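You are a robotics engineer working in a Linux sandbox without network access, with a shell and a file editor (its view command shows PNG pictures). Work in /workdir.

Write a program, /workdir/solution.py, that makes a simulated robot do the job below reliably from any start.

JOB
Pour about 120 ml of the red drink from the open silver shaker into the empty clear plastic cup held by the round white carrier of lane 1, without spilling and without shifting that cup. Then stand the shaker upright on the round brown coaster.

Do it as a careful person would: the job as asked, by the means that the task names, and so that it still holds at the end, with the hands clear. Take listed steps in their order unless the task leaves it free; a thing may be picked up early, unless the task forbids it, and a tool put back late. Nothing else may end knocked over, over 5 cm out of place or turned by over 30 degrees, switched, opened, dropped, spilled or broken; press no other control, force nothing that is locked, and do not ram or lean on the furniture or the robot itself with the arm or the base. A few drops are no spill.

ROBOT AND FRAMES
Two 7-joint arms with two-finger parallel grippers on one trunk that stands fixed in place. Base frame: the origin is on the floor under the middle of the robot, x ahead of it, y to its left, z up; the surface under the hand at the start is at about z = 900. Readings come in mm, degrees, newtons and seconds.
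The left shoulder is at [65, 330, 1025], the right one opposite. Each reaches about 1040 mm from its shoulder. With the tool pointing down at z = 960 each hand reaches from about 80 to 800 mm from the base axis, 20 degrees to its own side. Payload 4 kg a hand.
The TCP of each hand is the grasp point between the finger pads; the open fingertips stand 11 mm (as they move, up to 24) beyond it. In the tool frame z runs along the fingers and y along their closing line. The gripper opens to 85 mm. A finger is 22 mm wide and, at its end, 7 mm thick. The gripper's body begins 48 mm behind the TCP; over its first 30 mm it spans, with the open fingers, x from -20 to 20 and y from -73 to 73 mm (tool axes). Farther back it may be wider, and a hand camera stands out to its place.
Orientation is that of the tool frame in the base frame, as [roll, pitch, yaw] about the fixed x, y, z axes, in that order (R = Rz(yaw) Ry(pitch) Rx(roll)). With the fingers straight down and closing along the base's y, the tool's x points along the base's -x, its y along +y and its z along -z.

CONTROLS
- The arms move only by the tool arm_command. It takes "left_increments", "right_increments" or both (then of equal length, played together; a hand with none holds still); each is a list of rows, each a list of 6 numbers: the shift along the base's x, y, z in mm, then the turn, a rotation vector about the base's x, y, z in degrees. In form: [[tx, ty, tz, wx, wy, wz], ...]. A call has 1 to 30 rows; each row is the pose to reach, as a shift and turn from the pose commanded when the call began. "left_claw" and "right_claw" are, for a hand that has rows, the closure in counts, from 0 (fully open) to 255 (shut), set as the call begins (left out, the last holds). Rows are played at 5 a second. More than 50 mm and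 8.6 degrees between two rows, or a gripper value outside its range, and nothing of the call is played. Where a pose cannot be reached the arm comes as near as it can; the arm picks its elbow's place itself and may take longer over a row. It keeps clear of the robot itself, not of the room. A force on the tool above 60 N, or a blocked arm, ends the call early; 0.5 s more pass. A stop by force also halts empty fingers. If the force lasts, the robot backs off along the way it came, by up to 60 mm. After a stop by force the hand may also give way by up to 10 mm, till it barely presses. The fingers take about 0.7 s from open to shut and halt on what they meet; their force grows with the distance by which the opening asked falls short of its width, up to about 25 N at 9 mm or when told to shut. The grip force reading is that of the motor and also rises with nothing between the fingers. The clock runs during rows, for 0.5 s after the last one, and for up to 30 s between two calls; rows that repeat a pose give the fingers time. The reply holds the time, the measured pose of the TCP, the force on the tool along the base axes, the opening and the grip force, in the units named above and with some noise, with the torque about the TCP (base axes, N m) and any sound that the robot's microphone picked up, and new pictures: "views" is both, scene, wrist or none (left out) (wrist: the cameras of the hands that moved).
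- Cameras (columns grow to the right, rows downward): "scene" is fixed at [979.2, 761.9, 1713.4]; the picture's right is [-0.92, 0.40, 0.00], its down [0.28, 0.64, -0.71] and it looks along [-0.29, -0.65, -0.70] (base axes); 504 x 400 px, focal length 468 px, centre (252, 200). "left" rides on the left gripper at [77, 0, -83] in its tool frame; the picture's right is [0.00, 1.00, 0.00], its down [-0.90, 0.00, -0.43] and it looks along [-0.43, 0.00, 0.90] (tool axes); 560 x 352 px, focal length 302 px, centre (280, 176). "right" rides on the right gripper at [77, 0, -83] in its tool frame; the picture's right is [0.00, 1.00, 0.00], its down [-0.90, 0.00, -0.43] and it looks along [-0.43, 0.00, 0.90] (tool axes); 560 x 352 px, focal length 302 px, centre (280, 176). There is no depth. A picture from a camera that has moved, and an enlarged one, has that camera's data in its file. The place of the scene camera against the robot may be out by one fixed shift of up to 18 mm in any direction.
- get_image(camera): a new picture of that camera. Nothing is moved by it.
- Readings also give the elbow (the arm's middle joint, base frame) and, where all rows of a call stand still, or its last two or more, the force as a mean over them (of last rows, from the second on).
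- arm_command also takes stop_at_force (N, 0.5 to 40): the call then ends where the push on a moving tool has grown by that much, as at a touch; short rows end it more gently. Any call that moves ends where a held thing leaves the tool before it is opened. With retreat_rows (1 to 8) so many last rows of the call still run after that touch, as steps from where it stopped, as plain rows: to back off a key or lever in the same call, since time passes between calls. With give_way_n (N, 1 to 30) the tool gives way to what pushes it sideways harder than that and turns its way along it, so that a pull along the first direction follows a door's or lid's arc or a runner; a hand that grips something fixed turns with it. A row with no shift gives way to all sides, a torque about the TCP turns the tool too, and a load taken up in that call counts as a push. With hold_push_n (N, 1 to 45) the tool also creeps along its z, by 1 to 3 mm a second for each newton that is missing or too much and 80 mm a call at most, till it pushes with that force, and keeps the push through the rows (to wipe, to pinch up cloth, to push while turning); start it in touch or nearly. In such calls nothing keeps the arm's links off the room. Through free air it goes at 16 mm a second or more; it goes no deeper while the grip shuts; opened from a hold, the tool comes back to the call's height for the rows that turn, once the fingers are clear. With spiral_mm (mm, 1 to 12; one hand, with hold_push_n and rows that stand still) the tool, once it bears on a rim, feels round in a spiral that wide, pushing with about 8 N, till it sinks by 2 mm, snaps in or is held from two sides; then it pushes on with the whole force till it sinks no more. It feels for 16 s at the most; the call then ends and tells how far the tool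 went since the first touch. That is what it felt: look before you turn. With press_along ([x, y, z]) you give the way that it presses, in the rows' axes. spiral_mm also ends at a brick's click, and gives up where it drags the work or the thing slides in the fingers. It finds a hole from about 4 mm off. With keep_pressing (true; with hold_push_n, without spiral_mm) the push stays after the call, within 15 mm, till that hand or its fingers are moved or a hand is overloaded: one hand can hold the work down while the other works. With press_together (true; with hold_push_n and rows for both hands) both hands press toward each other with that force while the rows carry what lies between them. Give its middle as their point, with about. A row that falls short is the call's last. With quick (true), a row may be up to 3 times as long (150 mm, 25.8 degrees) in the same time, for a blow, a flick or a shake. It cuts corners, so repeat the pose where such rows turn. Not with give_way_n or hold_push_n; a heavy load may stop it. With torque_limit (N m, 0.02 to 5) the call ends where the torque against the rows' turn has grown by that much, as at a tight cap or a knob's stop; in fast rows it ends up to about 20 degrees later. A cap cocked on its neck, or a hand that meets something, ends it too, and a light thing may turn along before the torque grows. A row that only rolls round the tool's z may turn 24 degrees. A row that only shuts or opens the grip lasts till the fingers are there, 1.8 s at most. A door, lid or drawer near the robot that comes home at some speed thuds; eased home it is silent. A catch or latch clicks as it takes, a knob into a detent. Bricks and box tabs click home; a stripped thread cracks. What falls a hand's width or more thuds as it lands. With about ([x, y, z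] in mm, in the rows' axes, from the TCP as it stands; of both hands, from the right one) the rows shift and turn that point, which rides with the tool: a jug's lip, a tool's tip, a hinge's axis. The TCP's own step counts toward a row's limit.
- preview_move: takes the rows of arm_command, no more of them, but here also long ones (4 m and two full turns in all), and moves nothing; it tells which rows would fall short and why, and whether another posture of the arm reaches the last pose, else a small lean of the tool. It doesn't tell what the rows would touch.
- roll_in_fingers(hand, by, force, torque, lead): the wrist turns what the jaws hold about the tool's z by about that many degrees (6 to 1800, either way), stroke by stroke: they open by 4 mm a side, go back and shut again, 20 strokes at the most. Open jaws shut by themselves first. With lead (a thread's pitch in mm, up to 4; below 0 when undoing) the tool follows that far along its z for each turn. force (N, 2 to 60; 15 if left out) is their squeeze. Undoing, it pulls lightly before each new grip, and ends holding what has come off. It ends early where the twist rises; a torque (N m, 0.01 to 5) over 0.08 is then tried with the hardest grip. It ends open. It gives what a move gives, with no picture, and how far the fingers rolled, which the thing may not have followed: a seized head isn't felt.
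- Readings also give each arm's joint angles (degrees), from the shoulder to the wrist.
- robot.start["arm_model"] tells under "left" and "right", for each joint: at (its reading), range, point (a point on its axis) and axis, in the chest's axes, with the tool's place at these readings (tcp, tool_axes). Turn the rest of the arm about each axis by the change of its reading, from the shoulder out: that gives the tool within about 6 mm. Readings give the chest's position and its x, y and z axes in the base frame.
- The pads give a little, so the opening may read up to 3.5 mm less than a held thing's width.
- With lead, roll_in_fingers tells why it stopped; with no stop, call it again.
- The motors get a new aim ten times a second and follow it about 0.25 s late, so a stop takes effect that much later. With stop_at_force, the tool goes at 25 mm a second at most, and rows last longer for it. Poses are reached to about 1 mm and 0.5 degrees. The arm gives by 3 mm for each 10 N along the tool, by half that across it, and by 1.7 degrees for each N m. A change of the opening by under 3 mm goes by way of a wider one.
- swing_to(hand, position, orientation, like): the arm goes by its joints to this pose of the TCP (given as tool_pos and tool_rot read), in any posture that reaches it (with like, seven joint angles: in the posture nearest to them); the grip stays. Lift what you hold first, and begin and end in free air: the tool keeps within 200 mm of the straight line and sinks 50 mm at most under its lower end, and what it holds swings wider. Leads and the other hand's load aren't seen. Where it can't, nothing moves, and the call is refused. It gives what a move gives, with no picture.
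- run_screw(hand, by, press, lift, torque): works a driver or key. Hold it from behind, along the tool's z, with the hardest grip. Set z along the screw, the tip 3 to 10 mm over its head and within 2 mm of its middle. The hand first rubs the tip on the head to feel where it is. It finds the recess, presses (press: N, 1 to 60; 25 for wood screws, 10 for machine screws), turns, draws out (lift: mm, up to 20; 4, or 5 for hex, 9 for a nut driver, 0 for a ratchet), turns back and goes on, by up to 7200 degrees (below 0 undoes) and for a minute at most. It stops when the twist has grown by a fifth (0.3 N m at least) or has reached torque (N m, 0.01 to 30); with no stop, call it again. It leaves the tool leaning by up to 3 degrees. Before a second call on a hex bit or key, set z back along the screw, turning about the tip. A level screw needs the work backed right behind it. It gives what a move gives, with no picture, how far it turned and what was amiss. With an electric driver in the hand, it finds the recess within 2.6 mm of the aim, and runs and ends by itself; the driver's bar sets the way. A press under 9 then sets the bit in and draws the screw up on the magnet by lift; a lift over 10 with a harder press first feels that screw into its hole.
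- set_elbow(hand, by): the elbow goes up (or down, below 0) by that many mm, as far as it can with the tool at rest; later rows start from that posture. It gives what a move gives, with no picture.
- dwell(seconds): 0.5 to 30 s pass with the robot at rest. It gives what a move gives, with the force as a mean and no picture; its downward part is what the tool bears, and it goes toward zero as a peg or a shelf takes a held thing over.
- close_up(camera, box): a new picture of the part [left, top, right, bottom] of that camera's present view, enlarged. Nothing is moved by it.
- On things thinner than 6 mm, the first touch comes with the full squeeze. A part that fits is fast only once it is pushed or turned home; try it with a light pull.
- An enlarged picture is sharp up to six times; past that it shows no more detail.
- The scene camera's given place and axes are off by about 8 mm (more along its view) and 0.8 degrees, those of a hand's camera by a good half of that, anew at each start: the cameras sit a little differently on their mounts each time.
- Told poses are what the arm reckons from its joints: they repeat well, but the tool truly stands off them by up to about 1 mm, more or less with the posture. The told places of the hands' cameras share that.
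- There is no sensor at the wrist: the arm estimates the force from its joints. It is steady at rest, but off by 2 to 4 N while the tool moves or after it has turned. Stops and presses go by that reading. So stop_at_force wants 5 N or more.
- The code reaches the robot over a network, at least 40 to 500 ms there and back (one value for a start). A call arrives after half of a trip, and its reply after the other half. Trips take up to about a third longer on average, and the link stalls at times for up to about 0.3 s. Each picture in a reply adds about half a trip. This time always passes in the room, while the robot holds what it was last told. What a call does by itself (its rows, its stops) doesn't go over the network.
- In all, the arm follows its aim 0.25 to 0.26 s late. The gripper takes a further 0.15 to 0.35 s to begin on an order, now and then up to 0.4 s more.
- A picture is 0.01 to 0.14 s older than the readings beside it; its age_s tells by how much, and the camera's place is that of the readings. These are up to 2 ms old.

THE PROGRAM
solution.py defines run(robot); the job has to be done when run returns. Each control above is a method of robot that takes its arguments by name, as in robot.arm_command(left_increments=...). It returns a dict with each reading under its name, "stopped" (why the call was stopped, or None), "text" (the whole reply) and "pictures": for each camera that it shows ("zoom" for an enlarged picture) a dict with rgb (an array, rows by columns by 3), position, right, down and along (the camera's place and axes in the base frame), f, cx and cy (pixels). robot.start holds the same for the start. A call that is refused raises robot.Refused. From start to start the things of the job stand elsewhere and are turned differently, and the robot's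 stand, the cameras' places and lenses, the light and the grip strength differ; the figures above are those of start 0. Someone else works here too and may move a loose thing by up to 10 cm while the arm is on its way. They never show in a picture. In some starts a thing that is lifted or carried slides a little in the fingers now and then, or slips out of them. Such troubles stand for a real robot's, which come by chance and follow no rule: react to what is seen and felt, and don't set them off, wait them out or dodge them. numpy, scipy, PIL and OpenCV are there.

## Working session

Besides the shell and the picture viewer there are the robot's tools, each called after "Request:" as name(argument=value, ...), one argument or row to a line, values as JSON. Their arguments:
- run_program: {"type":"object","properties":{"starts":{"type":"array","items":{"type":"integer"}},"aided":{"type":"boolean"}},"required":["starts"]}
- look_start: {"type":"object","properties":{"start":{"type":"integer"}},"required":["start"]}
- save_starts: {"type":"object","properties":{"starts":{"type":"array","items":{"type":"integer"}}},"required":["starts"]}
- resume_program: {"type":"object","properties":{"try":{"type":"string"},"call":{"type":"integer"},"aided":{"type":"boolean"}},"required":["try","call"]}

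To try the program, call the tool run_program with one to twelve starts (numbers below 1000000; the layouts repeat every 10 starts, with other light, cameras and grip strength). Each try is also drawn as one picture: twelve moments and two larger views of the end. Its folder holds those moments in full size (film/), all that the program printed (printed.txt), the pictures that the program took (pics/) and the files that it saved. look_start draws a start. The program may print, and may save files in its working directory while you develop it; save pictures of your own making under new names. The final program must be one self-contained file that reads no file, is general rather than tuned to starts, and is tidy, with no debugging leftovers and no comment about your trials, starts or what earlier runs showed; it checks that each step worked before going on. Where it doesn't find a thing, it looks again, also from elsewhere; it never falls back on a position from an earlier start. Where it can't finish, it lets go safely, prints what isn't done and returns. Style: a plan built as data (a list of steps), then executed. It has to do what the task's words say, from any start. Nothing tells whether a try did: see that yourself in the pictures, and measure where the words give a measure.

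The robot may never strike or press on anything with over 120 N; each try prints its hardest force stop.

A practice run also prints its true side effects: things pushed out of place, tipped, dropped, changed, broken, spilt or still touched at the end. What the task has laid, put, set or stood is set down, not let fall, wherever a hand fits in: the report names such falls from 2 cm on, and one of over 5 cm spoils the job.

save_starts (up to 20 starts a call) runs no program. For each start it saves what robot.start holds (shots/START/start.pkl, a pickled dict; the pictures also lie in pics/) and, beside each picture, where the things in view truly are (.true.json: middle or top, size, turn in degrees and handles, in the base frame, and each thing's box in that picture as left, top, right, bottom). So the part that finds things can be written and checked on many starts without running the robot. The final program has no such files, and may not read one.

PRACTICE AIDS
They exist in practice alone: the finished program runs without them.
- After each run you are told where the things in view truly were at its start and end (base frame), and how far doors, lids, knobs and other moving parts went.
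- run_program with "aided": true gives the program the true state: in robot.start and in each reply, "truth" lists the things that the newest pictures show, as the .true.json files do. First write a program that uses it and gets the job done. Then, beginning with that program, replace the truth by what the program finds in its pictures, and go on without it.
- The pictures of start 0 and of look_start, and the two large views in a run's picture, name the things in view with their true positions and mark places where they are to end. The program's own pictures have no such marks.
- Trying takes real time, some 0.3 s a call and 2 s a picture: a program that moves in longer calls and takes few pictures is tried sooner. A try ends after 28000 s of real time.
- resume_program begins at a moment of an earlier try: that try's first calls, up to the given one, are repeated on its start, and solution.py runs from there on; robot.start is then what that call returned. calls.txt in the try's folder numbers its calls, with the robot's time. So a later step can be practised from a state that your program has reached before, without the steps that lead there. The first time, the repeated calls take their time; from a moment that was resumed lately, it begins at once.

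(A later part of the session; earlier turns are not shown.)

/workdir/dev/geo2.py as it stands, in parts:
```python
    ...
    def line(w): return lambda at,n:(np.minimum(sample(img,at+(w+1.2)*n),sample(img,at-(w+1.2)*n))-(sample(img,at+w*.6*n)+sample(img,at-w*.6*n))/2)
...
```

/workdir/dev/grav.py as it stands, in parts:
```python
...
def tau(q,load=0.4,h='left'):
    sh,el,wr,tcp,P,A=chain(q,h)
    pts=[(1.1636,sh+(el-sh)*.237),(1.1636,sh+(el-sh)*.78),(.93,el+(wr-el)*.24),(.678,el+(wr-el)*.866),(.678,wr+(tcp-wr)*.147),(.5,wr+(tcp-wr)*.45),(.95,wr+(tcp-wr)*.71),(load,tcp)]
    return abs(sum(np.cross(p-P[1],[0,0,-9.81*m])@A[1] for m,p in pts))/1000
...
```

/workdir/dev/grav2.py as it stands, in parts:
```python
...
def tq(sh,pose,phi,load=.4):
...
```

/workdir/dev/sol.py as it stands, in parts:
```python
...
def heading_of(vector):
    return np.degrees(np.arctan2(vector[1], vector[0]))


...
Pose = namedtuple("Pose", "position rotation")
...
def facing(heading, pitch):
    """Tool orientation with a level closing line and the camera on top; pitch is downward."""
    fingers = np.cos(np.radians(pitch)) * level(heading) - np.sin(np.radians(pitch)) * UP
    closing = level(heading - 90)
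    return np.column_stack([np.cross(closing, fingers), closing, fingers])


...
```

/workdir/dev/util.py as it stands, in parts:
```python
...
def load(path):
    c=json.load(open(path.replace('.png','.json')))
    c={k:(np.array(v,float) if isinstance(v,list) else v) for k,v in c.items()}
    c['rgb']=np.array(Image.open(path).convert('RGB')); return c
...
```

```bash
cd /workdir/dev && cat p3_arm.py && cat build.sh && cat shim.py
```

```text
# ---------------------------------------------------------------- arms

Pose = namedtuple("Pose", "position rotation")
CAMERA_DIP = 25.5
UPPER_ARM, FOREARM, HAND = 421.0, 314.5, 309.5
STRONG_REACH = 940.0  # farther out than this, the shoulder barely bears the shaker


def facing(heading, pitch):
    """Tool orientation with a level closing line and the camera on top; pitch is downward."""
    fingers = np.cos(np.radians(pitch)) * level(heading) - np.sin(np.radians(pitch)) * UP
    closing = level(heading - 90)
    return np.column_stack([np.cross(closing, fingers), closing, fingers])


def viewpoint(eye, heading, dip, roll=0.0):
    """Tool pose that puts the hand's camera at `eye`, looking along a heading and down by `dip`."""
    rotation = turn(roll * facing(heading, dip)[:, 2]) @ facing(heading, dip - CAMERA_DIP)
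    return Pose(np.asarray(eye, float) - rotation @ CAMERA_AT, rotation)


def shifted(pose, back=0.0, up=0.0):
    return Pose(pose.position - back * level(heading_of(pose.rotation[:, 2])) + up * UP, pose.rotation)


def easing(rows):
    """Shares of a move, row by row, that begin and end gently."""
    rows = int(np.clip(np.ceil(rows), 2, 30))
    return (1 - np.cos(np.pi * np.arange(1, rows + 1) / rows)) / 2


def pose_between(begin, end, share, bow=0.0):
    """Pose part of the way from one to another, on a path that is bowed to the left by `bow`."""
    way = end.position - begin.position
    aside = np.sin(np.pi * share) * bow * level(heading_of(way) + 90)
    return Pose(begin.position + share * way + aside,
                turn(share * turn_between(begin.rotation, end.rotation)) @ begin.rotation)


def pieces(begin, end, length, angle):
    """How many pieces of at most this length and angle make up a move."""
    return max(np.linalg.norm(end.position - begin.position) / length,
               np.linalg.norm(turn_between(begin.rotation, end.rotation)) / angle)


class Arm:
    """One arm: its model, its last reading and the pose that it was last told."""

    def __init__(self, robot, side):
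        self.robot, self.side, self.reading = robot, side, robot.start
        model = robot.start["arm_model"][side]
        chest, origin = np.array(robot.start["chest axes"]), np.array(robot.start["chest position"])
        self.home, self.limits = np.array(model["at"]), np.array(model["range"]).T
        self.points, self.axes = np.array(model["point"]) @ chest + origin, unit(np.array(model["axis"]) @ chest)
        self.tool = Pose(np.array(model["tcp"]) @ chest + origin, (np.array(model["tool_axes"]) @ chest).T)
        self.shoulder = at_height(self.points[0], self.points[1][2])
        self.outward = np.sign(self.shoulder[1])
        self.pose = self.measured()

    def reach(self, point):
        return apart(point, self.shoulder)

    def read(self, name):
        return self.reading[f"{self.side}_{name}"]

    def measured(self):
        return Pose(np.array(self.read("tool_pos"), float),
                    Rotation.from_euler("xyz", self.read("tool_rot"), degrees=True).as_matrix())

    def forward(self, angles):
        """Tool pose and Jacobian at these joint angles."""
        rotation, shift, points, axes = np.eye(3), np.zeros(3), [], []
        for point, axis, angle in zip(self.points, self.axes, angles - self.home):
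            points.append(rotation @ point + shift)
            axes.append(rotation @ axis)
            rotation = rotation @ turn(angle * axis)
            shift = points[-1] - rotation @ point
        pose = Pose(rotation @ self.tool.position + shift, rotation @ self.tool.rotation)
        return pose, np.vstack([np.cross(axes, pose.position - points).T, HAND * np.array(axes).T])

    def posture(self, pose):
        """Joint angles for a pose, with the elbow up and the wrist least twisted."""
        azimuth = heading_of(pose.position - HAND * pose.rotation[:, 2] - self.shoulder) * np.sign(self.axes[0, 2])
        solutions = []
        for bend in (-50, 50):
            angles = np.array([azimuth, 25, 0, 95, 0, bend, 0], float)
            for _ in range(100):
                reached, jacobian = self.forward(angles)
                jacobian[:, 2] = 0
                miss = np.r_[pose.position - reached.position,
                             HAND * np.radians(turn_between(reached.rotation, pose.rotation))]
                if np.linalg.norm(miss) < 3:
                    solutions.append(angles)
                    break
                change = np.degrees(jacobian.T @ np.linalg.solve(jacobian @ jacobian.T + 400 * np.eye(6), miss))
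                angles = np.clip(angles + change * min(1, 12 / np.abs(change).max()), *self.limits)
        if not solutions:
            raise Trouble(f"the {self.side} arm does not reach {np.round(pose.position)}")
        return min(solutions, key=lambda found: abs(found[4]) + 90 * (found[5] > 0))

    def skeleton(self, pose):
        """Wrist and raised elbow at a pose."""
        wrist = pose.position - HAND * pose.rotation[:, 2]
        span, out = np.linalg.norm(wrist - self.shoulder), unit(wrist - self.shoulder)
        along = (UPPER_ARM ** 2 - FOREARM ** 2 + span ** 2) / (2 * span)
        lift = np.sqrt(max(UPPER_ARM ** 2 - along ** 2, 0))
        return wrist, self.shoulder + along * out + lift * unit(UP - out[2] * out)

    def room(self, pose, clutter):
        """Least gap between the clutter and the hand or forearm."""
        wrist, elbow = self.skeleton(pose)
        hand = pose.position - np.outer([0, 55, 130, 200, 260, HAND], pose.rotation[:, 2])
        forearm = wrist + np.outer([0.25, 0.5, 0.75, 1], elbow - wrist)
        return np.min(clutter.gap(np.vstack([hand, forearm])) - [52, 75, 48, 48, 52, 62, 52, 48, 48, 62])

    def strain(self, pose, clutter):
        """0 for an easy pose; about 1 where the arm comes to a joint's end or touches something."""
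        wrist, elbow = self.skeleton(pose)
        span = np.linalg.norm(wrist - self.shoulder)
        bend = np.degrees(np.arccos(np.clip(unit(wrist - elbow) @ pose.rotation[:, 2], -1, 1)))
        shares = [(335 - span) / 80, (span - 695) / 38, (bend - 95) / 20, (260 - wrist[0]) / 130,
                  (90 - self.room(pose, clutter)) / 90 if clutter else 0]
        return np.sum(np.maximum(shares, 0) ** 3)

    def arrive(self, reading, pose, may_touch=False):
        self.reading, self.pose = reading, pose
        reached = self.measured()
        off = (np.linalg.norm(reached.position - pose.position) > 12
               or np.linalg.norm(turn_between(reached.rotation, pose.rotation)) > 4)
        if reading["stopped"] or off:
            self.pose = reached
            if not may_touch:
                raise Trouble(f"the {self.side} arm stopped short: {reading['stopped'] or 'out of reach'}")

    def swing(self, pose):
        """Go through free air to a pose, in the elbow-up posture; in two halves if it must be."""
        goal = self.posture(pose)
        if self.pose.position[2] < COUNTER_Z + 200:
            self.glide(shifted(self.pose, back=40, up=COUNTER_Z + 245 - self.pose.position[2]))
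        try:
            self.swing_like(pose, goal)
        except self.robot.Refused:
            midway = (goal + self.read("joint angles")) / 2
            position, rotation = self.forward(midway)[0]
            lowest = min(pose.position[2], self.pose.position[2])
            self.swing_like(Pose(at_height(position, max(position[2], lowest)), rotation), midway)
            self.swing_like(pose, goal)

    def swing_like(self, pose, angles):
        reading = self.robot.swing_to(
            hand=self.side, position=pose.position.tolist(), like=angles.tolist(),
            orientation=Rotation.from_matrix(pose.rotation).as_euler("xyz", degrees=True).tolist())
        self.arrive(reading, pose)

    def follow(self, poses, may_touch=False, **options):
        rows = [np.r_[position - self.pose.position, turn_between(self.pose.rotation, rotation)].tolist()
                for position, rotation in poses]
        self.arrive(self.robot.arm_command(**{f"{self.side}_increments": rows}, **options), poses[-1], may_touch)

    def glide(self, pose, speed=120.0, **options):
        shares = easing(pieces(self.pose, pose, speed / 5, 4))
        self.follow([pose_between(self.pose, pose, share) for share in shares], **options)

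    def set_fingers(self, closure):
        self.follow([self.pose] * 2, may_touch=True, **{f"{self.side}_claw": closure})

    def rest(self, seconds):
        self.reading = self.robot.dwell(seconds=seconds)
cd /workdir/dev; cat p1_base.py p2_see.py p3_arm.py p4_job.py > sol.py
if [ "$1" = final ]; then cp sol.py ../solution.py; else cat sol.py shim.py > ../solution.py; fi


# ---- development logging
np.set_printoptions(precision=1,suppress=True,linewidth=200)
_LOG=[]
def _log(*a): _LOG.append(' '.join(str(x) for x in a))
_fo=fit_outline; _seen=[0]
def fit_outline(*a,**k):
    v,s=_fo(*a,**k); _seen[0]=round(float(s),2); return v,s
def _wrap(n):
    f=globals()[n]
    def g(*a,**k):
        r=f(*a,**k); _log('   ',n,getattr(a[0],'camera',''),np.array(r) if n.startswith('spot') else r,_seen[0] if n[:3] in('fit','mea') else ''); return r
    globals()[n]=g
for _n in 'measure_mount fit_shaker fit_coaster fit_cup'.split(): _wrap(_n)
_fh=fit_held_mouth
def fit_held_mouth(p,c,a,cl):
    r=_fh(p,c,a,cl)
    _log('    held',None if r is None else ((r[0]-c)@np.column_stack([a,np.cross(a,cl),cl]),round(float(np.degrees(np.cross(a,r[1])@cl)),1)),_seen[0],'tilt %.1f ml %.1f'%(_J[0].tilt,_J[0].poured)); return r
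_ar=Arm.arrive
def _arrive(s,r,pose,may_touch=False):
    s.reading=r; m=s.measured(); T={t['name']:t for t in r.get('truth') or []}; x=''
    if 'steel shaker' in T and s is _J[0].hand:
        t=T['steel shaker']; x='sh %s tilt %s inhand %s'%(t['centre'],t['tilt'],m.rotation.T@(t['centre']-m.position))
    _log(r['clock'],s.side[0],pose.position,'h%.0f'%heading_of(pose.rotation[:,2]),'err',m.position-pose.position,np.round(s.read('joint angles')).astype(int),'Fz',s.read('contact_force')[2],'o',s.read('opening'),r['stopped'] or '',x)
    _ar(s,r,pose,may_touch)
Arm.arrive=_arrive
_J=[]; _ji=Job.__init__
def _init(s,r): _ji(s,r); _J[:]=[s]
Job.__init__=_init
def _st(st):
    def f(j):
        _log('==',st.name)
        try: st.action(j)
        except Exception as e: _log('!!',repr(e)); raise
        if st.name.startswith('survey'):
            import pickle; pickle.dump(j.clutter.gaps,open('gaps.pkl','wb'))
    return st._replace(action=f)
PLAN=[_st(s) for s in PLAN]
_run=run
def run(robot):
    _LOG.clear()
    try: _run(robot)
    finally: open('log.txt','w').write('\n'.join(_LOG)+'\n')
```

```bash
cd /workdir/dev && cat p1_base.py p2_see.py
```

```text
"""Pour 120 ml from the shaker into the cup of lane 1, then stand the shaker on the coaster.

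One hand pours while the other hand's camera watches the shaker's lip and the level in the cup.
Where a place is too far for one arm, the shaker goes to the other by way of the counter.
Lengths are in mm, angles in degrees, volumes in ml.
"""
from collections import namedtuple

import cv2
import numpy as np
from scipy import ndimage
from scipy.optimize import least_squares
from scipy.spatial.transform import Rotation

WANTED_ML = 120.0

# Shapes of the things.
COUNTER_Z = 900.0
SHAKER_HEIGHT, SHAKER_RIM_R, SHAKER_MOUTH_R, SHAKER_FLARE_DEG = 157.0, 43.3, 40.9, 4.8
COASTER_R, COASTER_HEIGHT = 49.6, 6.0
CUP_RIM_Z, CUP_RIM_R, CUP_BEAD = COUNTER_Z + 77.5, 39.4, 3.0
CUP_DEPTH, CUP_FLOOR_R, CUP_FLARE = 80.5, 27.0, 0.125
CARRIER_Z, CARRIER_R = COUNTER_Z + 6.7, 38.7

UP = np.array([0.0, 0.0, 1.0])


class Trouble(Exception):
    """A step did not work."""


# ---------------------------------------------------------------- geometry

def turn(vector):
    """Matrix of a rotation vector."""
    return Rotation.from_rotvec(vector, degrees=True).as_matrix()


def turn_between(first, second):
    """Rotation vector that takes one orientation to another."""
    return Rotation.from_matrix(second @ first.T).as_rotvec(degrees=True)


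def unit(vector):
    return vector / np.linalg.norm(vector, axis=-1, keepdims=True)


def level(heading):
    """Level unit vector with this heading."""
    return np.array([np.cos(np.radians(heading)), np.sin(np.radians(heading)), 0.0])


def heading_of(vector):
    return np.degrees(np.arctan2(vector[1], vector[0]))


def at_height(point, z):
    return np.array([point[0], point[1], z], float)


def apart(first, second):
    """Distance as seen from above."""
    return float(np.hypot(first[0] - second[0], first[1] - second[1]))


def spokes(count, axis=UP):
    """Unit vectors all round an axis."""
    first = unit(np.cross(axis, np.eye(3)[np.argmin(np.abs(axis))]))
    angle = np.linspace(0, 2 * np.pi, count, endpoint=False)[:, None]
    return np.cos(angle) * first + np.sin(angle) * np.cross(axis, first)


def grid_of(*axes):
    return np.stack(np.meshgrid(*axes, indexing="ij"), axis=-1)


# ---------------------------------------------------------------- pictures

CAMERA_AT = np.array([77.0, 0.0, -83.0])
CAMERA_AXES = np.array([[0, 1, 0], [-0.9028, 0, -0.43], [-0.43, 0, 0.9028]]).T


class Picture:
    """A picture with its camera. `mount` corrects the told camera: a shift, then a turn."""

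    def __init__(self, camera, data, mount):
        axes = np.column_stack([data["right"], data["down"], data["along"]])
        self.camera = camera
        self.eye = np.asarray(data["position"], float) + axes @ mount[:3]
        self.axes = axes @ turn(mount[3:])
        self.f = data["f"]
        self.middle = np.array([data["cx"], data["cy"]])
        self.rgb = np.asarray(data["rgb"], np.float32)
        self.size = np.array(self.rgb.shape[1::-1])
        self.soft = cv2.GaussianBlur(self.rgb, (0, 0), 0.7)
        self.light = np.log(self.soft.mean(axis=2) + 10)

    def project(self, points):
        local = (points - self.eye) @ self.axes
        return self.middle + self.f * local[..., :2] / np.maximum(local[..., 2:], 1.0)

    def scale(self, point):
        """Pixels per mm at a point."""
        return self.f / np.maximum((point - self.eye) @ self.axes[:, 2], 1.0)

    def shows(self, points):
        pixels = self.project(points)
        return np.all((pixels > 1) & (pixels < self.size - 1), axis=-1)

    def edge(self, points, along, outward):
        """Pixels and outward pixel normals of points on an edge."""
        pixels = self.project(points)
        normals = unit((self.project(points + along) - self.project(points - along))[:, ::-1] * [1, -1] + 1e-9)
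        side = np.sum((self.project(points + outward) - pixels) * normals, axis=1, keepdims=True)
        return pixels, np.where(side < 0, -normals, normals)

    def circle(self, centre, radius, axis=UP):
        outward = spokes(72, axis)
        return self.edge(centre + radius * outward, np.cross(axis, outward), outward)


def sample(image, pixels):
    return ndimage.map_coordinates(image, [pixels[..., 1] - 0.5, pixels[..., 0] - 0.5], order=1, mode="nearest")


def rise(image, pixels, normals, width=1.0):
    """How much an image grows across an edge."""
    return sample(image, pixels + width * normals) - sample(image, pixels - width * normals)


def fit_outline(outline, response, least, guess, slack, windows=(4, 2.5, 2.5), tolerance=1.0, expected=None):
    """Fit an outline's parameters to the edges near it. Also gives the share of it that was seen."""
    values = np.asarray(guess, float)
    expected = values if expected is None else expected
    for window in windows:
        pixels, normals = outline(values)
        offsets = np.arange(-window, window + 0.01, 0.25)
        strength = response(pixels[:, None] + normals[:, None] * offsets[:, None], normals[:, None])
        found = pixels + normals * offsets[strength.argmax(axis=1), None]
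        strong = strength.max(axis=1) > least

        def misses(trial):
            return np.sum((outline(trial)[0] - found) * normals, axis=1)[strong]

        def costs(trial):
            miss = misses(trial)
            return np.r_[np.sign(miss) * np.sqrt(np.log1p((2 * miss / tolerance) ** 2)), (trial - expected) / slack]

        values = values + least_squares(lambda change: costs(values + change), 0 * values, x_scale=slack).x
    return values, np.sum(np.abs(misses(values)) < tolerance) / len(pixels)


# Edges of an open finger's pad in the tool frame: from, to, towards the lighter side, points.
PAD_EDGES = [
    ((10.8, 44.5, 8.6), (10.8, 47.8, 8.6), (0, 0, 1), 4),
    ((10.8, 49.2, 6.6), (10.8, 49.2, 1.6), (0, 1, 0), 4),
    ((10.8, 49.2, -7.0), (10.8, 49.2, -23.0), (0, -1, 0), 6),
    ((10.8, 44.1, 6.5), (10.8, 44.1, -23.0), (0, 1, 0), 10),
    ((10.8, 45.0, -25.6), (10.8, 48.0, -25.6), (0, 0, 1), 4),
    ((7.0, 42.6, 11.7), (-5.0, 42.6, 11.7), (0, 0, 1), 6),
    ((-10.8, 42.6, 3.5), (-10.8, 42.6, -7.0), (-1, 0, 0), 6),
]


def measure_mount(data):
    """How a hand's camera sits on its mount, from where it sees the open fingers; or None."""
    points, along, lighter = [], [], []
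    for mirror in np.array([[1, 1, 1], [1, -1, 1]]):
        for begin, end, side, count in PAD_EDGES:
            points += list(np.linspace(begin, end, count) * mirror)
            along += [unit(np.subtract(end, begin) * mirror)] * count
            lighter += [side * mirror] * count
    points, along, lighter = np.array(points), np.array(along), np.array(lighter)
    picture = Picture("hand", data, np.zeros(6))

    def outline(mount):
        picture.eye, picture.axes = CAMERA_AT + CAMERA_AXES @ mount[:3], CAMERA_AXES @ turn(mount[3:])
        return picture.edge(points, along, lighter)

    normals = outline(np.zeros(6))[1]
    across = np.arange(-11.2, 11.3, 0.7)
    shifts = grid_of(across, across, np.arange(-18, 18.1, 1.5)).reshape(-1, 3)
    pixels = picture.project(points - (shifts @ CAMERA_AXES.T)[:, None])
    best = shifts[np.clip(rise(picture.light, pixels, normals, 2), -0.3, 0.3).mean(axis=1).argmax()]
    grey = picture.soft.mean(axis=2)
    mount, seen = fit_outline(outline, lambda at, normal: rise(grey, at, normal, 0.7), 2.0,
                              np.r_[best, 0, 0, 0], np.array([3, 3, 5, 0.2, 0.2, 0.3]))
    return mount if seen > 0.7 else None


# ---------------------------------------------------------------- finding things

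def places(area, z, step):
    """Grid of points over an area (x from, x to, y from, y to)."""
    return grid_of(np.arange(area[0], area[1], step), np.arange(area[2], area[3], step), [z])[:, :, 0]


def round_about(point, reach):
    return point[0] - reach, point[0] + reach, point[1] - reach, point[1] + reach


def ring(picture, image, centres, radius, count=20, axis=UP):
    """An image's values on a ring round each centre."""
    return sample(image, picture.project(centres[..., None, :] + radius * spokes(count, axis)))


def best_places(picture, centres, score, least, count=3):
    score = np.where(picture.shows(centres), score, -1.0)
    best = []
    while len(best) < count and score.max() > least:
        best.append(centres[np.unravel_index(score.argmax(), score.shape)])
        score[np.linalg.norm(centres - best[-1], axis=-1) < 30] = -1.0
    return best


def mouth_score(picture, centres, axis=UP, margin=5.0):
    """How much each place looks like the shaker's dark mouth, from 0 to 1."""
    inside = np.maximum(ring(picture, picture.light, centres, SHAKER_MOUTH_R - margin, axis=axis),
                        ring(picture, picture.light, centres, SHAKER_MOUTH_R / 2, axis=axis) - 0.3)
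    outside = ring(picture, picture.light, centres, SHAKER_MOUTH_R + margin, axis=axis)
    return np.clip((outside - inside) / 0.8, 0, 1).mean(axis=-1)


def mouth_outline(picture, centre, axis=UP):
    """Inner outline of the shaker's rolled rim."""
    bead = (SHAKER_RIM_R - SHAKER_MOUTH_R) / 2
    pixels, normals = picture.circle(centre, SHAKER_MOUTH_R + bead, axis)
    return pixels - normals * bead * picture.scale(centre + SHAKER_MOUTH_R * spokes(len(pixels), axis))[:, None], normals


def mouth_edge(picture, centre):
    """Response to the step from the dark inside of the shaker to its shiny rim."""
    width = (SHAKER_RIM_R - SHAKER_MOUTH_R) * picture.scale(centre)

    def response(pixels, normals):
        inner = rise(picture.light, pixels, normals)
        outer = np.abs(rise(picture.light, pixels + width * normals, normals))
        behind = np.abs(rise(picture.light, pixels - width * normals, normals))
        return inner + 0.5 * np.minimum(inner, outer) - 0.5 * behind
    return response


def spot_shaker(picture, area, foot_z=COUNTER_Z):
    centres = places(area, foot_z + SHAKER_HEIGHT, 4)
    return best_places(picture, centres, mouth_score(picture, centres), 0.55)


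def spot_shaker_on_coaster(picture, area):
    return spot_shaker(picture, area, COUNTER_Z + COASTER_HEIGHT)


def fit_shaker(picture, guess):
    """Middle of the standing shaker's mouth, or None."""
    near = places(round_about(guess, 10), guess[2], 1).reshape(-1, 3)
    guess = near[mouth_score(picture, near, margin=2.0).argmax()]
    centre, seen = fit_outline(lambda at: mouth_outline(picture, at), mouth_edge(picture, guess), 0.15,
                               guess, np.array([20, 20, 4.0]), (6, 3, 3), tolerance=1.5)
    standing = abs(centre[2] - COUNTER_Z - SHAKER_HEIGHT) < (40 if picture.camera == "scene" else 16)
    return centre if seen > 0.6 and standing else None


def brownness(picture, blur=0.7):
    red, green, blue = np.log(cv2.GaussianBlur(picture.rgb, (0, 0), blur) + 10).transpose(2, 0, 1)
    return red - (green + blue) / 2


def coaster_score(picture, centres, margin):
    brown = brownness(picture)
    browner = ring(picture, brown, centres, COASTER_R - margin) - ring(picture, brown, centres, COASTER_R + margin)
    lit = ring(picture, picture.light, centres, COASTER_R - 10) > np.percentile(picture.light, 70) - 0.8
    return (np.clip(browner / 0.25, 0, 1) * lit).mean(axis=-1)


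def spot_coaster(picture, area):
    centres = places(area, COUNTER_Z + COASTER_HEIGHT, 5)
    return best_places(picture, centres, coaster_score(picture, centres, 8), 0.35)


def fit_coaster(picture, guess, least_seen=0.7):
    """Middle of the coaster's top, or None."""
    brown = brownness(picture, 1.5)
    outward = spokes(72)
    nearer = outward @ (picture.eye - guess) > COASTER_R
    shape = COASTER_R * outward - COASTER_HEIGHT / 2 * np.outer(nearer, UP)
    near = places(round_about(guess, 12), guess[2], 1.5).reshape(-1, 3)
    guess = near[coaster_score(picture, near - COASTER_HEIGHT / 2 * UP, 4).argmax()]
    centre, seen = fit_outline(lambda at: picture.edge(at_height(at, guess[2]) + shape, np.cross(UP, outward), outward),
                               lambda at, normal: -rise(brown, at, normal, 2), 0.07,
                               guess[:2], np.array([20, 20.0]), (8, 4, 4), tolerance=2.0)
    return at_height(centre, guess[2]) if seen > least_seen else None


def fit_half_hidden_coaster(picture, guess):
    return fit_coaster(picture, guess, least_seen=0.4)


def line_score(picture, image, centres, radius, gap, full):
    """How much of a ring round each centre is a thin dark line in an image, up to 1."""
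    inside, middle, outside = (ring(picture, image, centres, radius + off, 28) for off in (-gap, 0, gap))
    return np.clip((np.minimum(inside, outside) - middle) / full, 0, 1).mean(axis=-1)


def spot_cup(picture, area):
    """Places with a thin clear rim above a carrier's bright collar."""
    centres = places(area, CUP_RIM_Z, 2)
    lines = -np.abs(picture.light - ndimage.median_filter(picture.light, 7))
    rim = line_score(picture, lines, centres, CUP_RIM_R, 5, 0.05)
    collar = line_score(picture, -picture.light, places(area, CARRIER_Z, 2), CARRIER_R, 4, 0.08)
    return best_places(picture, centres, np.sqrt(rim * ndimage.maximum_filter(collar, 9)), 0.25, count=4)


def fit_cup(picture, guess, least_seen=0.38):
    """Middle of the clear cup's rim, or None."""
    matte = ndimage.grey_opening(picture.light, size=3)
    half = CUP_BEAD / 2 * picture.scale(guess)

    def bead(pixels, normals):
        beside = np.minimum(*(sample(matte, pixels + way * (half + 1.2) * normals) for way in (-1, 1)))
        return beside - sum(sample(matte, pixels + way * 0.6 * half * normals) for way in (-1, 1)) / 2

    near = places(round_about(guess, 12), guess[2], 0.75).reshape(-1, 3)
    pixels, normals = picture.circle(guess, CUP_RIM_R)
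    shifted = picture.project(near[:, None] + CUP_RIM_R * spokes(len(pixels)))
    guess = near[np.clip(bead(shifted, normals), 0, 0.15).mean(axis=1).argmax()]
    centre, seen = fit_outline(lambda at: picture.circle(at, CUP_RIM_R), bead, 0.04,
                               guess, np.array([20, 20, 2.0]), (3, 2.5, 2.5))
    return centre if seen > least_seen else None


def fit_held_mouth(picture, centre, axis, closing):
    """Middle and axis of the held shaker's mouth, near where they are expected; or None.

    Between the pads the shaker can slide, and it can lean about the fingers' closing line.
    """
    shifts = np.arange(-24, 24.1, 1.5)
    near = centre + grid_of(shifts, shifts, [-15, 0, 15]).reshape(-1, 3) @ picture.axes.T
    guess = near[mouth_score(picture, near, axis, margin=1.5).argmax()]
    frame = np.column_stack([axis, np.cross(axis, closing), closing])

    def mouth(values):
        return centre + frame @ values[:3], turn(values[3] * closing) @ axis

    values, seen = fit_outline(lambda trial: mouth_outline(picture, *mouth(trial)), mouth_edge(picture, centre), 0.15,
                               np.r_[(guess - centre) @ frame, 0], np.array([8, 8, 2, 2.0]), (6, 3, 3),
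                               tolerance=1.5, expected=np.zeros(4))
    return mouth(values) if seen > 0.55 else None


DEPTHS = np.arange(0, CUP_DEPTH - 4, 0.25)


def cup_wall(picture, rim):
    """The cup's far wall unrolled, height by angle, in the colours that red drink swallows."""
    outward = np.array([level(heading_of(rim - picture.eye) + off) for off in np.arange(-50, 51, 2.5)])
    wall = rim + (DEPTHS - CUP_DEPTH)[:, None, None] * UP + (CUP_FLOOR_R + CUP_FLARE * DEPTHS)[:, None, None] * outward
    return sample(np.log(picture.soft[..., 1:].mean(axis=2) + 10), picture.project(wall))


def drink_in_cup(wall, empty_wall):
    """Volume up to the height where the wall stops being darker than that of the empty cup."""
    drink = np.percentile(empty_wall, 90) - 1.0
    evidence = np.clip(empty_wall - wall, 0, 1) - np.maximum((empty_wall - drink) / 2, 0.1)
    depth = DEPTHS[np.cumsum(np.median(evidence, axis=1)).argmax()]
    top = CUP_FLOOR_R + CUP_FLARE * depth
    return np.pi * depth * (CUP_FLOOR_R ** 2 + CUP_FLOOR_R * top + top ** 2) / 3000


class Clutter:
    """What stands on the counter: the space through which no picture shows bare counter."""

    AREA, CELL = (200, 1300, -300, 950), 10
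    LAYERS = [(COUNTER_Z + 45, COUNTER_Z + 100), (COUNTER_Z + 120, COUNTER_Z + 320)]
    LANE_STRIP = 170

    def __init__(self, pictures, cup, own_things):
        bare = [self.bare_counter(picture) for picture in pictures]
        self.gaps = []
        for z, top in self.LAYERS:
            cells = places(self.AREA, z, self.CELL)
            shown = np.array([picture.shows(cells) for picture in pictures])
            clear = np.array([sample(mask, picture.project(cells)) > 0.5 for picture, mask in zip(pictures, bare)])
            taken = (shown.sum(axis=0) >= 2) & ~(shown & clear).any(axis=0) & (cells[..., 1] > cup[1] + self.LANE_STRIP)
            for thing in own_things:
                taken &= np.linalg.norm(cells[..., :2] - thing[:2], axis=-1) > 85
            taken = ndimage.binary_opening(taken, np.ones((3, 3)))
            if z < cup[2]:
                taken |= np.linalg.norm(cells[..., :2] - cup[:2], axis=-1) < CUP_RIM_R + 5
            if taken.any():
                self.gaps.append((self.CELL * ndimage.distance_transform_edt(~taken), top))

    @staticmethod
    def bare_counter(picture):
        brown = brownness(picture)
        busy = ndimage.morphological_gradient(picture.light, size=3) > 0.25
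        odd = (picture.light < np.percentile(picture.light, 70) - 0.6) | (brown > np.median(brown) + 0.3) | busy
        return 1 - ndimage.grey_closing(odd.astype(np.float32), size=7)

    def gap(self, points):
        """Distance from each point to the nearest thing."""
        cells = ((points[:, :2] - self.AREA[::2]) / self.CELL).T
        return np.min([np.hypot(ndimage.map_coordinates(gaps, cells, order=1, mode="nearest"),
                                np.maximum(points[:, 2] - top, 0)) for gaps, top in self.gaps], axis=0)
```

```bash
cd /workdir/runs/014_start100 && cat printed.txt | head -40; n=$(grep -n "== stand it on" log.txt | head -1 | cut -d: -f1); sed -n "$((n-4)),$((n+60))p" log.txt | cut -c1-200
```

```text
Could not bring it to the cup: the shaker has slid down in the fingers
Could not take the shaker: the shaker has slid down in the fingers
Could not stand it on the coaster: the left arm stopped short: out of reach
Could not stand it on the coaster: the left arm stopped short: out of reach
Could not stand it on the coaster: the left arm stopped short: out of reach
Could not stand it on the coaster: the left arm stopped short: out of reach
Could not stand it on the coaster: the left arm stopped short: out of reach
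Could not stand it on the coaster: the left arm stopped short: out of reach
Could not stand it on the coaster: the left arm stopped short: out of reach
The cup holds about 120 ml.
Not done: standing the shaker on the coaster.
232.7 l [951.7  37.4 997. ] h0 err [-0.1  0.5 -0.1] [ 45  72  50  56 -64 -13  57] Fz -1.1 o 71.1  
    held (array([ 0.7,  2. , -2.9]), 0.1) 0.96 tilt 44.0 ml 120.2
237.2 l [ 909.4   91.9 1004.1] h0 err [-0.4 -0.1  0.2] [ 42  62  36  74 -37 -26  43] Fz -2.6 o 71.1  
240.8 l [909.4  91.9 989.5] h-7 err [-0.5  0.3 -0.5] [ 25  57   9  76 -22 -33  10] Fz -2.5 o 71.1  
== stand it on the coaster
242.7 r [ 770.4 -228.6 1145. ] h34 err [ 0.3  0.2 -0.2] [ -10   31   -2   96   67  -47 -132] Fz -1.6 o 85.3  
248.0 r [ 646.8 -211.3 1163. ] h48 err [ 0.2 -0.1 -0.3] [-16  24   0 110  75 -68 -44] Fz 0.0 o 85.3  
251.0 l [952.7 113.  989.4] h-3 err [ 0.2  1.4 -0.4] [ 25  61  13  66 -30 -26  13] Fz -2.6 o 70.0  
252.6 l [991.1 138.6 989.4] h1 err [ 0.1  1.  -0.5] [ 25  66  20  55 -42 -19  18] Fz -2.0 o 70.0  
254.4 l [1021.5  171.6  989.4] h5 err [ 0.6  0.5 -1. ] [ 26  72  33  45 -65 -12  30] Fz -1.1 o 70.0  
256.9 l [1043.9  212.   989.4] h8 err [ 0.2  0.  -0.4] [ 21  75  31  36 -93 -12  60] Fz -1.6 o 70.0  
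258.6 l [1061.3  256.9  989.4] h12 err [ -0.5  -0.2 -23.3] [  15   79   19   27 -102  -18   80] Fz 1.4 o 70.0  
!! Trouble('the left arm stopped short: out of reach')
260.2 l [1060.8  256.7  955.4] h12 err [ 0.2 -0.3 10.6] [  15   79   20   27 -101  -17   77] Fz -3.3 o 70.0  
262.4 l [1060.8  256.7  955.4] h12 err [ 0.8  0.3 22.7] [  15   78   22   27 -100  -17   75] Fz -0.5 o 85.3  
265.3 l [ 958.8  235.7 1013.1] h12 err [-0.3 -0.6  0.2] [ 29  61  31  66 -54 -21  20] Fz -1.0 o 85.3  
267.7 l [ 958.8  235.7 1178.1] h12 err [ 0.  -0.5  0.6] [ 40  63  78  56 -72  16  11] Fz -3.7 o 85.3  
== survey the counter
269.2 r [ 696.5 -269.  1163. ] h34 err [ 0.2 -0.4 -0.1] [-17  24   0 110  64 -58 -41] Fz -2.1 o 85.3  
274.9 l [ 405.5  150.  1317.7] h0 err [ 0.1 -0.2 -0.2] [ 48  -6   1  72  25  88 -42] Fz -2.2 o 85.3  
    fit_shaker left None 0.19
279.4 l [ 615.1  300.  1287.8] h0 err [ 0.  -0.3 -0.6] [19  0 14 82  5 47 -7] Fz -2.1 o 85.3  
    fit_shaker left None 0.57
    fit_shaker left None 0.21
    fit_shaker left None 0.29
    fit_coaster left [1071.6  258.7  906. ] 0.71
285.5 l [ 405.5  520.  1317.7] h0 err [-0.5 -0.7 -1. ] [-44  -5   4  72 -25  88  43] Fz -2.1 o 85.3  
289.3 l [ 573.7  566.4 1267.8] h25 err [ 0.2 -0.2 -0.7] [-33   2  -8  84   1  43  -1] Fz -3.1 o 85.3  
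294.0 l [ 573.7   43.6 1267.8] h-25 err [ 0.5 -0.4 -0.7] [ 29   5  -3  81   8  44 -10] Fz -2.4 o 85.3  
    fit_shaker left None 0.49
    fit_shaker left None 0.38
    fit_shaker scene [1056.3  243.6 1053.5] 0.94
== stand it on the coaster
298.2 r [ 646.8 -211.3 1163. ] h48 err [-0.7  0.9  0.9] [-18  24  -3 110  75 -67 -44] Fz -0.8 o 85.3  
303.4 l [ 953.3  223.5 1160.5] h11 err [ 0.3  0.2 -1.1] [ 16  49   0  58 -80 -26  73] Fz -2.3 o 85.3  
    fit_shaker left [1065.   258.9 1064.5] 0.94
306.3 l [ 962.   238.8 1041.5] h11 err [0.2 0.  0.8] [ 14  56   1  64 -54 -30  44] Fz -1.2 o 85.3  
    fit_shaker left [1062.2  258.2 1065.4] 0.96
307.7 l [1008.2  247.7 1032.4] h11 err [-0.1 -0.1 -0.3] [ 14  63   4  50 -64 -25  54] Fz -2.0 o 85.3  
    fit_shaker left [1062.3  258.3 1064.7] 0.75
310.5 l [1062.3  258.3  971.7] h11 err [-0.6 -0.6  0.5] [ 11  78   1  27 -79 -22  74] Fz -1.2 o 85.3  
312.6 l [1062.3  258.3  971.7] h11 err [-0.6 -0.3  0.6] [ 11  78   1  27 -79 -22  73] Fz -1.6 o 71.1  
314.1 l [1062.3  258.3  995.7] h11 err [ -0.7  -0.3 -22.6] [ 10  78  -1  27 -82 -22  79] Fz -3.2 o 71.1  
!! Trouble('the left arm stopped short: out of reach')
315.9 l [1061.6  258.   961. ] h11 err [ 0.4 -0.7 11.7] [ 10  78   0  27 -80 -22  76] Fz -1.0 o 71.1  
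318.1 l [1061.6  258.   961. ] h11 err [ 0.6  0.2 22.1] [ 10  78   0  27 -80 -22  76] Fz -0.6 o 85.3  
320.8 l [ 959.2  237.9 1018.1] h11 err [-0.1 -0.5  0.3] [ 15  58   3  66 -50 -32  39] Fz -1.3 o 85.3  
322.8 l [ 959.2  237.9 1183.1] h11 err [-0.3 -0.4  0.2] [ 15  48   3  55 -88 -24  81] Fz -0.4 o 85.3  
== survey the counter
324.2 r [ 696.5 -269.  1163. ] h34 err [-0.  -0.  -0.3] [-17  24  -1 110  64 -58 -40] Fz 0.0 o 85.3  
332.6 l [ 405.5  150.  1317.7] h0 err [-0.3  0.  -0.4] [ 43  -6  -3  72  24  88 -42] Fz -1.0 o 85.3  
    fit_shaker left None 0.19
    fit_shaker left None 0.21
337.5 l [ 615.1  300.  1287.8] h0 err [ 0.   0.  -0.4] [24  0 19 83  5 47 -7] Fz -0.8 o 85.3  
    fit_shaker left None 0.57
    fit_shaker left None 0.31
    fit_shaker left None 0.17
    fit_coaster left [1069.4  259.4  906. ] 0.71
343.7 l [ 405.5  520.  1317.7] h0 err [ 0.1  0.3 -0.1] [-43  -5   5  72 -25  88  43] Fz -1.7 o 85.3  
    fit_shaker left None 0.19
    fit_shaker left None 0.19
348.4 l [ 573.7  566.4 1267.8] h25 err [ 0.3 -0.7 -0.2] [-32   2  -8  84   0  43   0] Fz -0.9 o 85.3  
353.1 l [ 573.7   43.6 1267.8] h-25 err [-0.2 -0.2 -0.7] [ 29   5  -3  81   9  44 -11] Fz -1.6 o 85.3  
    fit_shaker left None 0.53
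    fit_shaker left None 0.38
```

```bash
cd /workdir/dev && cat grav.py; echo ------; cat grav2.py; ls ../runs | tr '\n' ' '
```

```text
import pickle,numpy as np
from kin import *
np.set_printoptions(precision=1,suppress=True,linewidth=200)
S=pickle.load(open('/workdir/shots/9/start.pkl','rb'))
M={h:ArmModel(S,h) for h in('left','right')}
def chain(q,h='left'):
    m=M[h]; tcp,R,P,A=m.fk(np.array(q,float))
    sh=np.r_[P[0][:2],P[1][2]]; wr=tcp-309.5*R[:,2]
    up=A[2]*np.sign(A[2]@(P[3]-sh)); el=sh+421*up
    return sh,el,wr,tcp,P,A
def tau(q,load=0.4,h='left'):
    sh,el,wr,tcp,P,A=chain(q,h)
    pts=[(1.1636,sh+(el-sh)*.237),(1.1636,sh+(el-sh)*.78),(.93,el+(wr-el)*.24),(.678,el+(wr-el)*.866),(.678,wr+(tcp-wr)*.147),(.5,wr+(tcp-wr)*.45),(.95,wr+(tcp-wr)*.71),(load,tcp)]
    return abs(sum(np.cross(p-P[1],[0,0,-9.81*m])@A[1] for m,p in pts))/1000
if __name__=='__main__':
  for n,q,l in [('no lift',[32.2,70.7,29.8,50.5,-34.2,-20.1,47.7],.4),('lifts',[32.9,67.9,27.7,57.6,-29.7,-24.5,45.1],.4),('slight sag',[23,70,6,51,-25,-27,16],.4),('sag',[35,81,39,33,-74,-14,77],.4),('s3 beside0',[16,63,-5,60,-7,-23,10],.4),('s3 over44',[39,72,39,48,-39,-13,43],.4),('s3 rising',[44,77,54,48,-42,-12,52],.4),('s0 coaster',[22,79,58,35,-37,2,-20],.28),('s0 over',[43,73,52,57,-19,-15,12],.4)]:
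    print(n,round(tau(q,l),2),chain(q)[1])
  print(M['left'].range)
------
from sol import *
np.set_printoptions(precision=1,suppress=True,linewidth=200)
def tq(sh,pose,phi,load=.4):
    tcp=pose.position; wr=tcp-HAND*pose.rotation[:,2]
    span,out=np.linalg.norm(wr-sh),unit(wr-sh)
    if span>733: return 99,span,0
    al=(UPPER_ARM**2-FOREARM**2+span**2)/(2*span); li=np.sqrt(UPPER_ARM**2-al**2)
    el=sh+al*out+li*(turn(phi*out)@unit(UP-out[2]*out))
    pts=[(1.1636,sh+(el-sh)*.237),(1.1636,sh+(el-sh)*.78),(.93,el+(wr-el)*.24),(.678,el+(wr-el)*.866),(.678,wr+(tcp-wr)*.147),(.5,wr+(tcp-wr)*.45),(.95,wr+(tcp-wr)*.71),(load,tcp)]
    e=level(heading_of(el-sh))
    return sum(m*(p-sh)@e for m,p in pts)*9.81/1000,span,el[2]
def over(cup,h,p,tilt,sg=1,gh=64):
    R=turn(sg*tilt*level(h))@facing(h,p); ax=turn(sg*tilt*level(h))@UP
    lip=np.r_[cup,0]+12*level(h+sg*90)
    pos=lip-(157-gh)*ax-43.3*unit(ax[2]*ax-UP); pos[2]=1000
    return Pose(pos,R)
L=np.array([60,330,1025.]);Rr=np.array([60,-330,1025.])
if __name__=='__main__':
  for cup in[(940,-74),(940,-124),(990,-74),(990,-124)]:
    print(cup)
    for off in (0,10,20,30,35,40,50):
        h=heading_of(np.r_[cup,0]-L)+off
        print('  L',off,'span %.0f'%tq(L,over(cup,h,6,60),0)[1],*['%d: %.1f (z%.0f)'%(ph,tq(L,over(cup,h,6,60),ph)[0],tq(L,over(cup,h,6,60),ph)[2]) for ph in(0,30,60,80)])
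    for off in (0,20,40):
        h=heading_of(np.r_[cup,0]-Rr)+off
        print('  R',off,'span %.0f'%tq(Rr,over(cup,h,6,60),0)[1],*['%d: %.1f'%(ph,tq(Rr,over(cup,h,6,60),ph)[0]) for ph in(0,30,60,80)])
  for off in (0,10,15,20,25):
    c=np.array([1062,258,992.]);P=Pose(c,facing(heading_of(c-L)+off,7))
    print('coaster0',off,'span %.0f'%tq(L,P,0)[1],*['%d: %.1f'%(ph,tq(L,P,ph,.28)[0]) for ph in(0,30,60,80)])
002_start6 003_start6 004_start6 005_start0 005_start3 005_start5 005_start9 006_start0 006_start3 006_start9 007_start9 008_start0 008_start5 008_start8 008_start9 009_start5 010_start5 011_start1 011_start2 011_start4 011_start7 011_start8 011_start9 012_start20 012_start21 012_start22 012_start23 012_start24 012_start25 012_start26 012_start27 012_start28 012_start29 013_start26 013_start31 013_start33 013_start34 013_start35 013_start37 014_start100 014_start101 014_start102 014_start103 014_start104 014_start105 014_start106 014_start107 014_start108 014_start109 
```

```bash
cd /workdir/runs && for d in *_start0 *_start10 *_start20 *_start30; do [ -f $d/log.txt ] && { echo $d; grep -E "^[0-9.]+ l \[10[3-9]" $d/log.txt | cut -c1-150 | head -8; }; done
```

```text
005_start0
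006_start0
159.2 l [1056.9  257.4  992.5] h8 err [-0.  -0.6 -0.1] [ 22  79  58  35 -37   2 -20] Fz 0.3 o 71.6  sh [1063.0, 257.0, 1005.0] tilt 1 inhand [13.5  0.
172.2 l [1056.9  257.4  967.5] h8 err [ 0.2 -0.5  4.9] [ 22  81  59  35 -38   0 -22] Fz 2.2 o 71.6 stopped in row 11 (left hand): the force on the too
174.0 l [1057.1  256.9  972.4] h8 err [0.  0.1 0.1] [ 22  81  59  35 -38   0 -22] Fz 3.0 o 85.2  sh [1063.0, 257.0, 985.0] tilt 0 inhand [13.3  0.8  3
008_start0
158.4 l [1052.7  259.2  993.3] h12 err [-0.1  0.2 -1.6] [ 16  75  24  33 -96 -15  69] Fz 0.0 o 71.6  sh [1055.0, 260.0, 1005.0] tilt 0 inhand [13.5 -0
171.4 l [1052.7  259.2  968.3] h12 err [ 0.1 -0.1  3.2] [ 17  77  26  32 -94 -16  64] Fz 3.6 o 71.6  sh [1056.0, 260.0, 985.0] tilt 0 inhand [13.9 -0.
173.6 l [1052.7  259.2  968.3] h12 err [ 0.1 -0.1  3.1] [ 17  77  26  32 -94 -16  64] Fz 1.6 o 85.2  sh [1056.0, 260.0, 985.0] tilt 0 inhand [14.  -0.
012_start20
145.5 l [1056.8  258.6  990.6] h-4 err [ 0.6  1.2 -7.2] [  4  72   0  38   2 -10  -2] Fz 0.2 o 71.9  sh [1059.0, 260.0, 997.0] tilt 0 inhand [13.7 -0.
149.7 l [1056.8  258.6  969.6] h-4 err [1.1 0.4 2.5] [  4  74   1  38   2 -12  -2] Fz -4.4 o 71.9  sh [1060.0, 259.0, 986.0] tilt 0 inhand [14.1 -0.2 
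150.8 l [1056.8  258.6  965.6] h-4 err [0.8 0.5 6. ] [  4  74   1  38   2 -12  -2] Fz -0.1 o 71.9  sh [1059.0, 259.0, 985.0] tilt 0 inhand [13.4 -0.  
153.6 l [1056.8  258.6  965.6] h-4 err [0.9 0.6 3.5] [  4  74   1  38   2 -12  -2] Fz 0.2 o 85.1  sh [1060.0, 259.0, 985.0] tilt 0 inhand [16.1 -0.  -
```

```bash
cd /workdir/dev && cat > grav3.py <<'E'
from grav2 import *
from grav import tau
for n,q in [('100 ok 1044',[21,75,31,36,-93,-12,60]),('100 sag',[15,79,19,27,-102,-18,80]),('100 nolift',[10,78,-1,27,-82,-22,79]),('20 slight',[4,72,0,38,2,-10,-2]),('008',[16,75,24,33,-96,-15,69]),('006',[22,79,58,35,-37,2,-20])]:
    print(n,round(tau(q,.28),2))
c=np.array([1062,258,990.])
for p in (6,10,20):
  for off in (0,5,10,15,20,25):
    P=Pose(c,facing(heading_of(c-L)+off,p))
    print('pitch',p,'off',off,'span %.0f'%tq(L,P,0)[1],*['%d: %.2f (z%.0f)'%(ph,tq(L,P,ph,.28)[0],tq(L,P,ph,.28)[2]) for ph in(-90,-60,0,30,60,75,90,105)])
E
python3 grav3.py
```

```text
100 ok 1044 33.18
100 sag 33.98
100 nolift 34.12
20 slight 33.57
008 33.48
006 33.01
pitch 6 off 0 span 697 -90: 33.04 (z1023) -60: 33.20 (z1082) 0: 33.73 (z1140) 30: 33.55 (z1124) 60: 33.20 (z1082) 75: 33.08 (z1054) 90: 33.04 (z1023) 105: 33.08 (z993)
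pitch 6 off 5 span 698 -90: 33.23 (z1023) -60: 33.38 (z1080) 0: 33.77 (z1137) 30: 33.53 (z1122) 60: 33.15 (z1080) 75: 33.02 (z1053) 90: 32.97 (z1023) 105: 33.01 (z994)
pitch 6 off 10 span 703 -90: 33.54 (z1023) -60: 33.65 (z1076) 0: 33.88 (z1130) 30: 33.60 (z1115) 60: 33.23 (z1076) 75: 33.10 (z1051) 90: 33.06 (z1023) 105: 33.10 (z996)
pitch 6 off 15 span 712 -90: 33.93 (z1023) -60: 34.00 (z1069) 0: 34.06 (z1115) 30: 33.79 (z1103) 60: 33.46 (z1069) 75: 33.36 (z1047) 90: 33.32 (z1023) 105: 33.35 (z1000)
pitch 6 off 20 span 723 -90: 34.37 (z1023) -60: 34.39 (z1057) 0: 34.31 (z1090) 30: 34.10 (z1081) 60: 33.88 (z1057) 75: 33.81 (z1041) 90: 33.79 (z1023) 105: 33.81 (z1006)
pitch 6 off 25 span 737 -90: 99.00 (z0) -60: 99.00 (z0) 0: 99.00 (z0) 30: 99.00 (z0) 60: 99.00 (z0) 75: 99.00 (z0) 90: 99.00 (z0) 105: 99.00 (z0)
pitch 10 off 0 span 700 -90: 33.17 (z1036) -60: 33.29 (z1092) 0: 33.75 (z1147) 30: 33.59 (z1132) 60: 33.29 (z1092) 75: 33.19 (z1065) 90: 33.17 (z1036) 105: 33.23 (z1007)
pitch 10 off 5 span 702 -90: 33.36 (z1036) -60: 33.46 (z1090) 0: 33.78 (z1145) 30: 33.57 (z1130) 60: 33.24 (z1090) 75: 33.14 (z1064) 90: 33.11 (z1036) 105: 33.17 (z1008)
pitch 10 off 10 span 707 -90: 33.66 (z1036) -60: 33.72 (z1086) 0: 33.90 (z1137) 30: 33.65 (z1123) 60: 33.33 (z1086) 75: 33.23 (z1062) 90: 33.20 (z1036) 105: 33.26 (z1010)
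pitch 10 off 15 span 715 -90: 34.04 (z1036) -60: 34.07 (z1079) 0: 34.09 (z1121) 30: 33.85 (z1110) 60: 33.57 (z1079) 75: 33.49 (z1058) 90: 33.47 (z1036) 105: 33.52 (z1014)
pitch 10 off 20 span 726 -90: 34.46 (z1036) -60: 34.45 (z1065) 0: 34.35 (z1094) 30: 34.18 (z1086) 60: 34.01 (z1065) 75: 33.96 (z1051) 90: 33.95 (z1036) 105: 33.98 (z1021)
pitch 10 off 25 span 740 -90: 99.00 (z0) -60: 99.00 (z0) 0: 99.00 (z0) 30: 99.00 (z0) 60: 99.00 (z0) 75: 99.00 (z0) 90: 99.00 (z0) 105: 99.00 (z0)
pitch 20 off 0 span 717 -90: 33.84 (z1066) -60: 33.84 (z1106) 0: 34.02 (z1146) 30: 33.95 (z1135) 60: 33.84 (z1106) 75: 33.82 (z1087) 90: 33.84 (z1066) 105: 33.90 (z1045)
pitch 20 off 5 span 719 -90: 33.98 (z1066) -60: 33.97 (z1104) 0: 34.06 (z1142) 30: 33.96 (z1132) 60: 33.83 (z1104) 75: 33.80 (z1086) 90: 33.82 (z1066) 105: 33.88 (z1046)
pitch 20 off 10 span 723 -90: 34.23 (z1066) -60: 34.20 (z1098) 0: 34.19 (z1131) 30: 34.08 (z1122) 60: 33.96 (z1098) 75: 33.94 (z1083) 90: 33.95 (z1066) 105: 34.01 (z1049)
pitch 20 off 15 span 731 -90: 34.53 (z1066) -60: 34.49 (z1086) 0: 34.41 (z1106) 30: 34.33 (z1100) 60: 34.27 (z1086) 75: 34.27 (z1076) 90: 34.28 (z1066) 105: 34.31 (z1055)
pitch 20 off 20 span 741 -90: 99.00 (z0) -60: 99.00 (z0) 0: 99.00 (z0) 30: 99.00 (z0) 60: 99.00 (z0) 75: 99.00 (z0) 90: 99.00 (z0) 105: 99.00 (z0)
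pitch 20 off 25 span 754 -90: 99.00 (z0) -60: 99.00 (z0) 0: 99.00 (z0) 30: 99.00 (z0) 60: 99.00 (z0) 75: 99.00 (z0) 90: 99.00 (z0) 105: 99.00 (z0)
```

```bash
cd /workdir/dev && cat > showgaps.py <<'E'
import sys,pickle,numpy as np,cv2
out=[]
for d in sys.argv[2:]:
    G=pickle.load(open(d+'/gaps.pkl','rb'))
    im=np.full(G[0][0].shape+(3,),255,np.uint8)
    for (g,top),col in zip(G,[(255,150,0),(0,0,255)]):
        im[g==0]=(im[g==0]*0.3+np.array(col)*0.7).astype(np.uint8)
    im=cv2.resize(im[::-1,::-1],None,fx=4,fy=4,interpolation=cv2.INTER_NEAREST)
    H,W=im.shape[:2]
    for x in range(200,1300,200):
        r=int(H-(x-200)*.4); cv2.line(im,(0,r),(W,r),(200,200,200)); cv2.putText(im,str(x),(0,r-2),0,.4,(0,0,0))
    for y in range(-200,950,200):
        c=int(W-(y+300)*.4); cv2.line(im,(c,0),(c,H),(200,200,200)); cv2.putText(im,str(y),(c,12),0,.4,(0,0,0))
    cv2.putText(im,d.split('/')[-1],(40,H-8),0,.5,(0,0,0)); im[:,-2:]=0
    out.append(im)
while len(out)%3: out.append(out[0]*0)
cv2.imwrite(sys.argv[1],np.vstack([np.hstack(out[i:i+3]) for i in range(0,len(out),3)]))
E
python3 showgaps.py ../pics/a14.png ../runs/014_start100 ../runs/014_start109 ../runs/012_start20 ../runs/012_start29 ../runs/014_start101 ../runs/014_start108; ls ../runs/014_start109 ../runs/014_start109/pics | head -50; cat ../runs/014_start109/printed.txt
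```

```text
../runs/014_start109:
calls.txt
film
film.png
gaps.pkl
log.txt
pics
printed.txt
solution.py

../runs/014_start109/pics:
000_left.json
000_left.png
000_right.json
000_right.png
000_scene.json
000_scene.png
003_right.json
003_right.png
004_zoom.json
004_zoom.png
005_zoom.json
005_zoom.png
008_right.json
008_right.png
009_zoom.json
009_zoom.png
010_zoom.json
010_zoom.png
011_zoom.json
011_zoom.png
013_zoom.json
013_zoom.png
017_left.json
017_left.png
018_zoom.json
018_zoom.png
019_zoom.json
019_zoom.png
022_left.json
022_left.png
024_left.json
024_left.png
025_scene.json
025_scene.png
026_zoom.json
026_zoom.png
030_right.json
030_right.png
033_right.json
Could not bring it to the cup: the shaker has slid down in the fingers
Could not watch the cup: there is no room for the camera beside the cup
Could not bring it to the cup: the shaker has slid down in the fingers
Could not watch the cup: there is no room for the camera beside the cup
Could not watch the cup: there is no room for the camera beside the cup
Could not stand the shaker down: the shaker has slid down in the fingers
Could not watch the cup: there is no room for the camera beside the cup
Could not watch the cup: there is no room for the camera beside the cup
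Could not watch the cup: there is no room for the camera beside the cup
Could not stand the shaker down: the shaker has slid down in the fingers
Could not take the shaker: the shaker has slid down in the fingers
The cup holds about 0 ml.
Not done: pouring 120 ml into the cup.
Not done: standing the shaker on the coaster.
```

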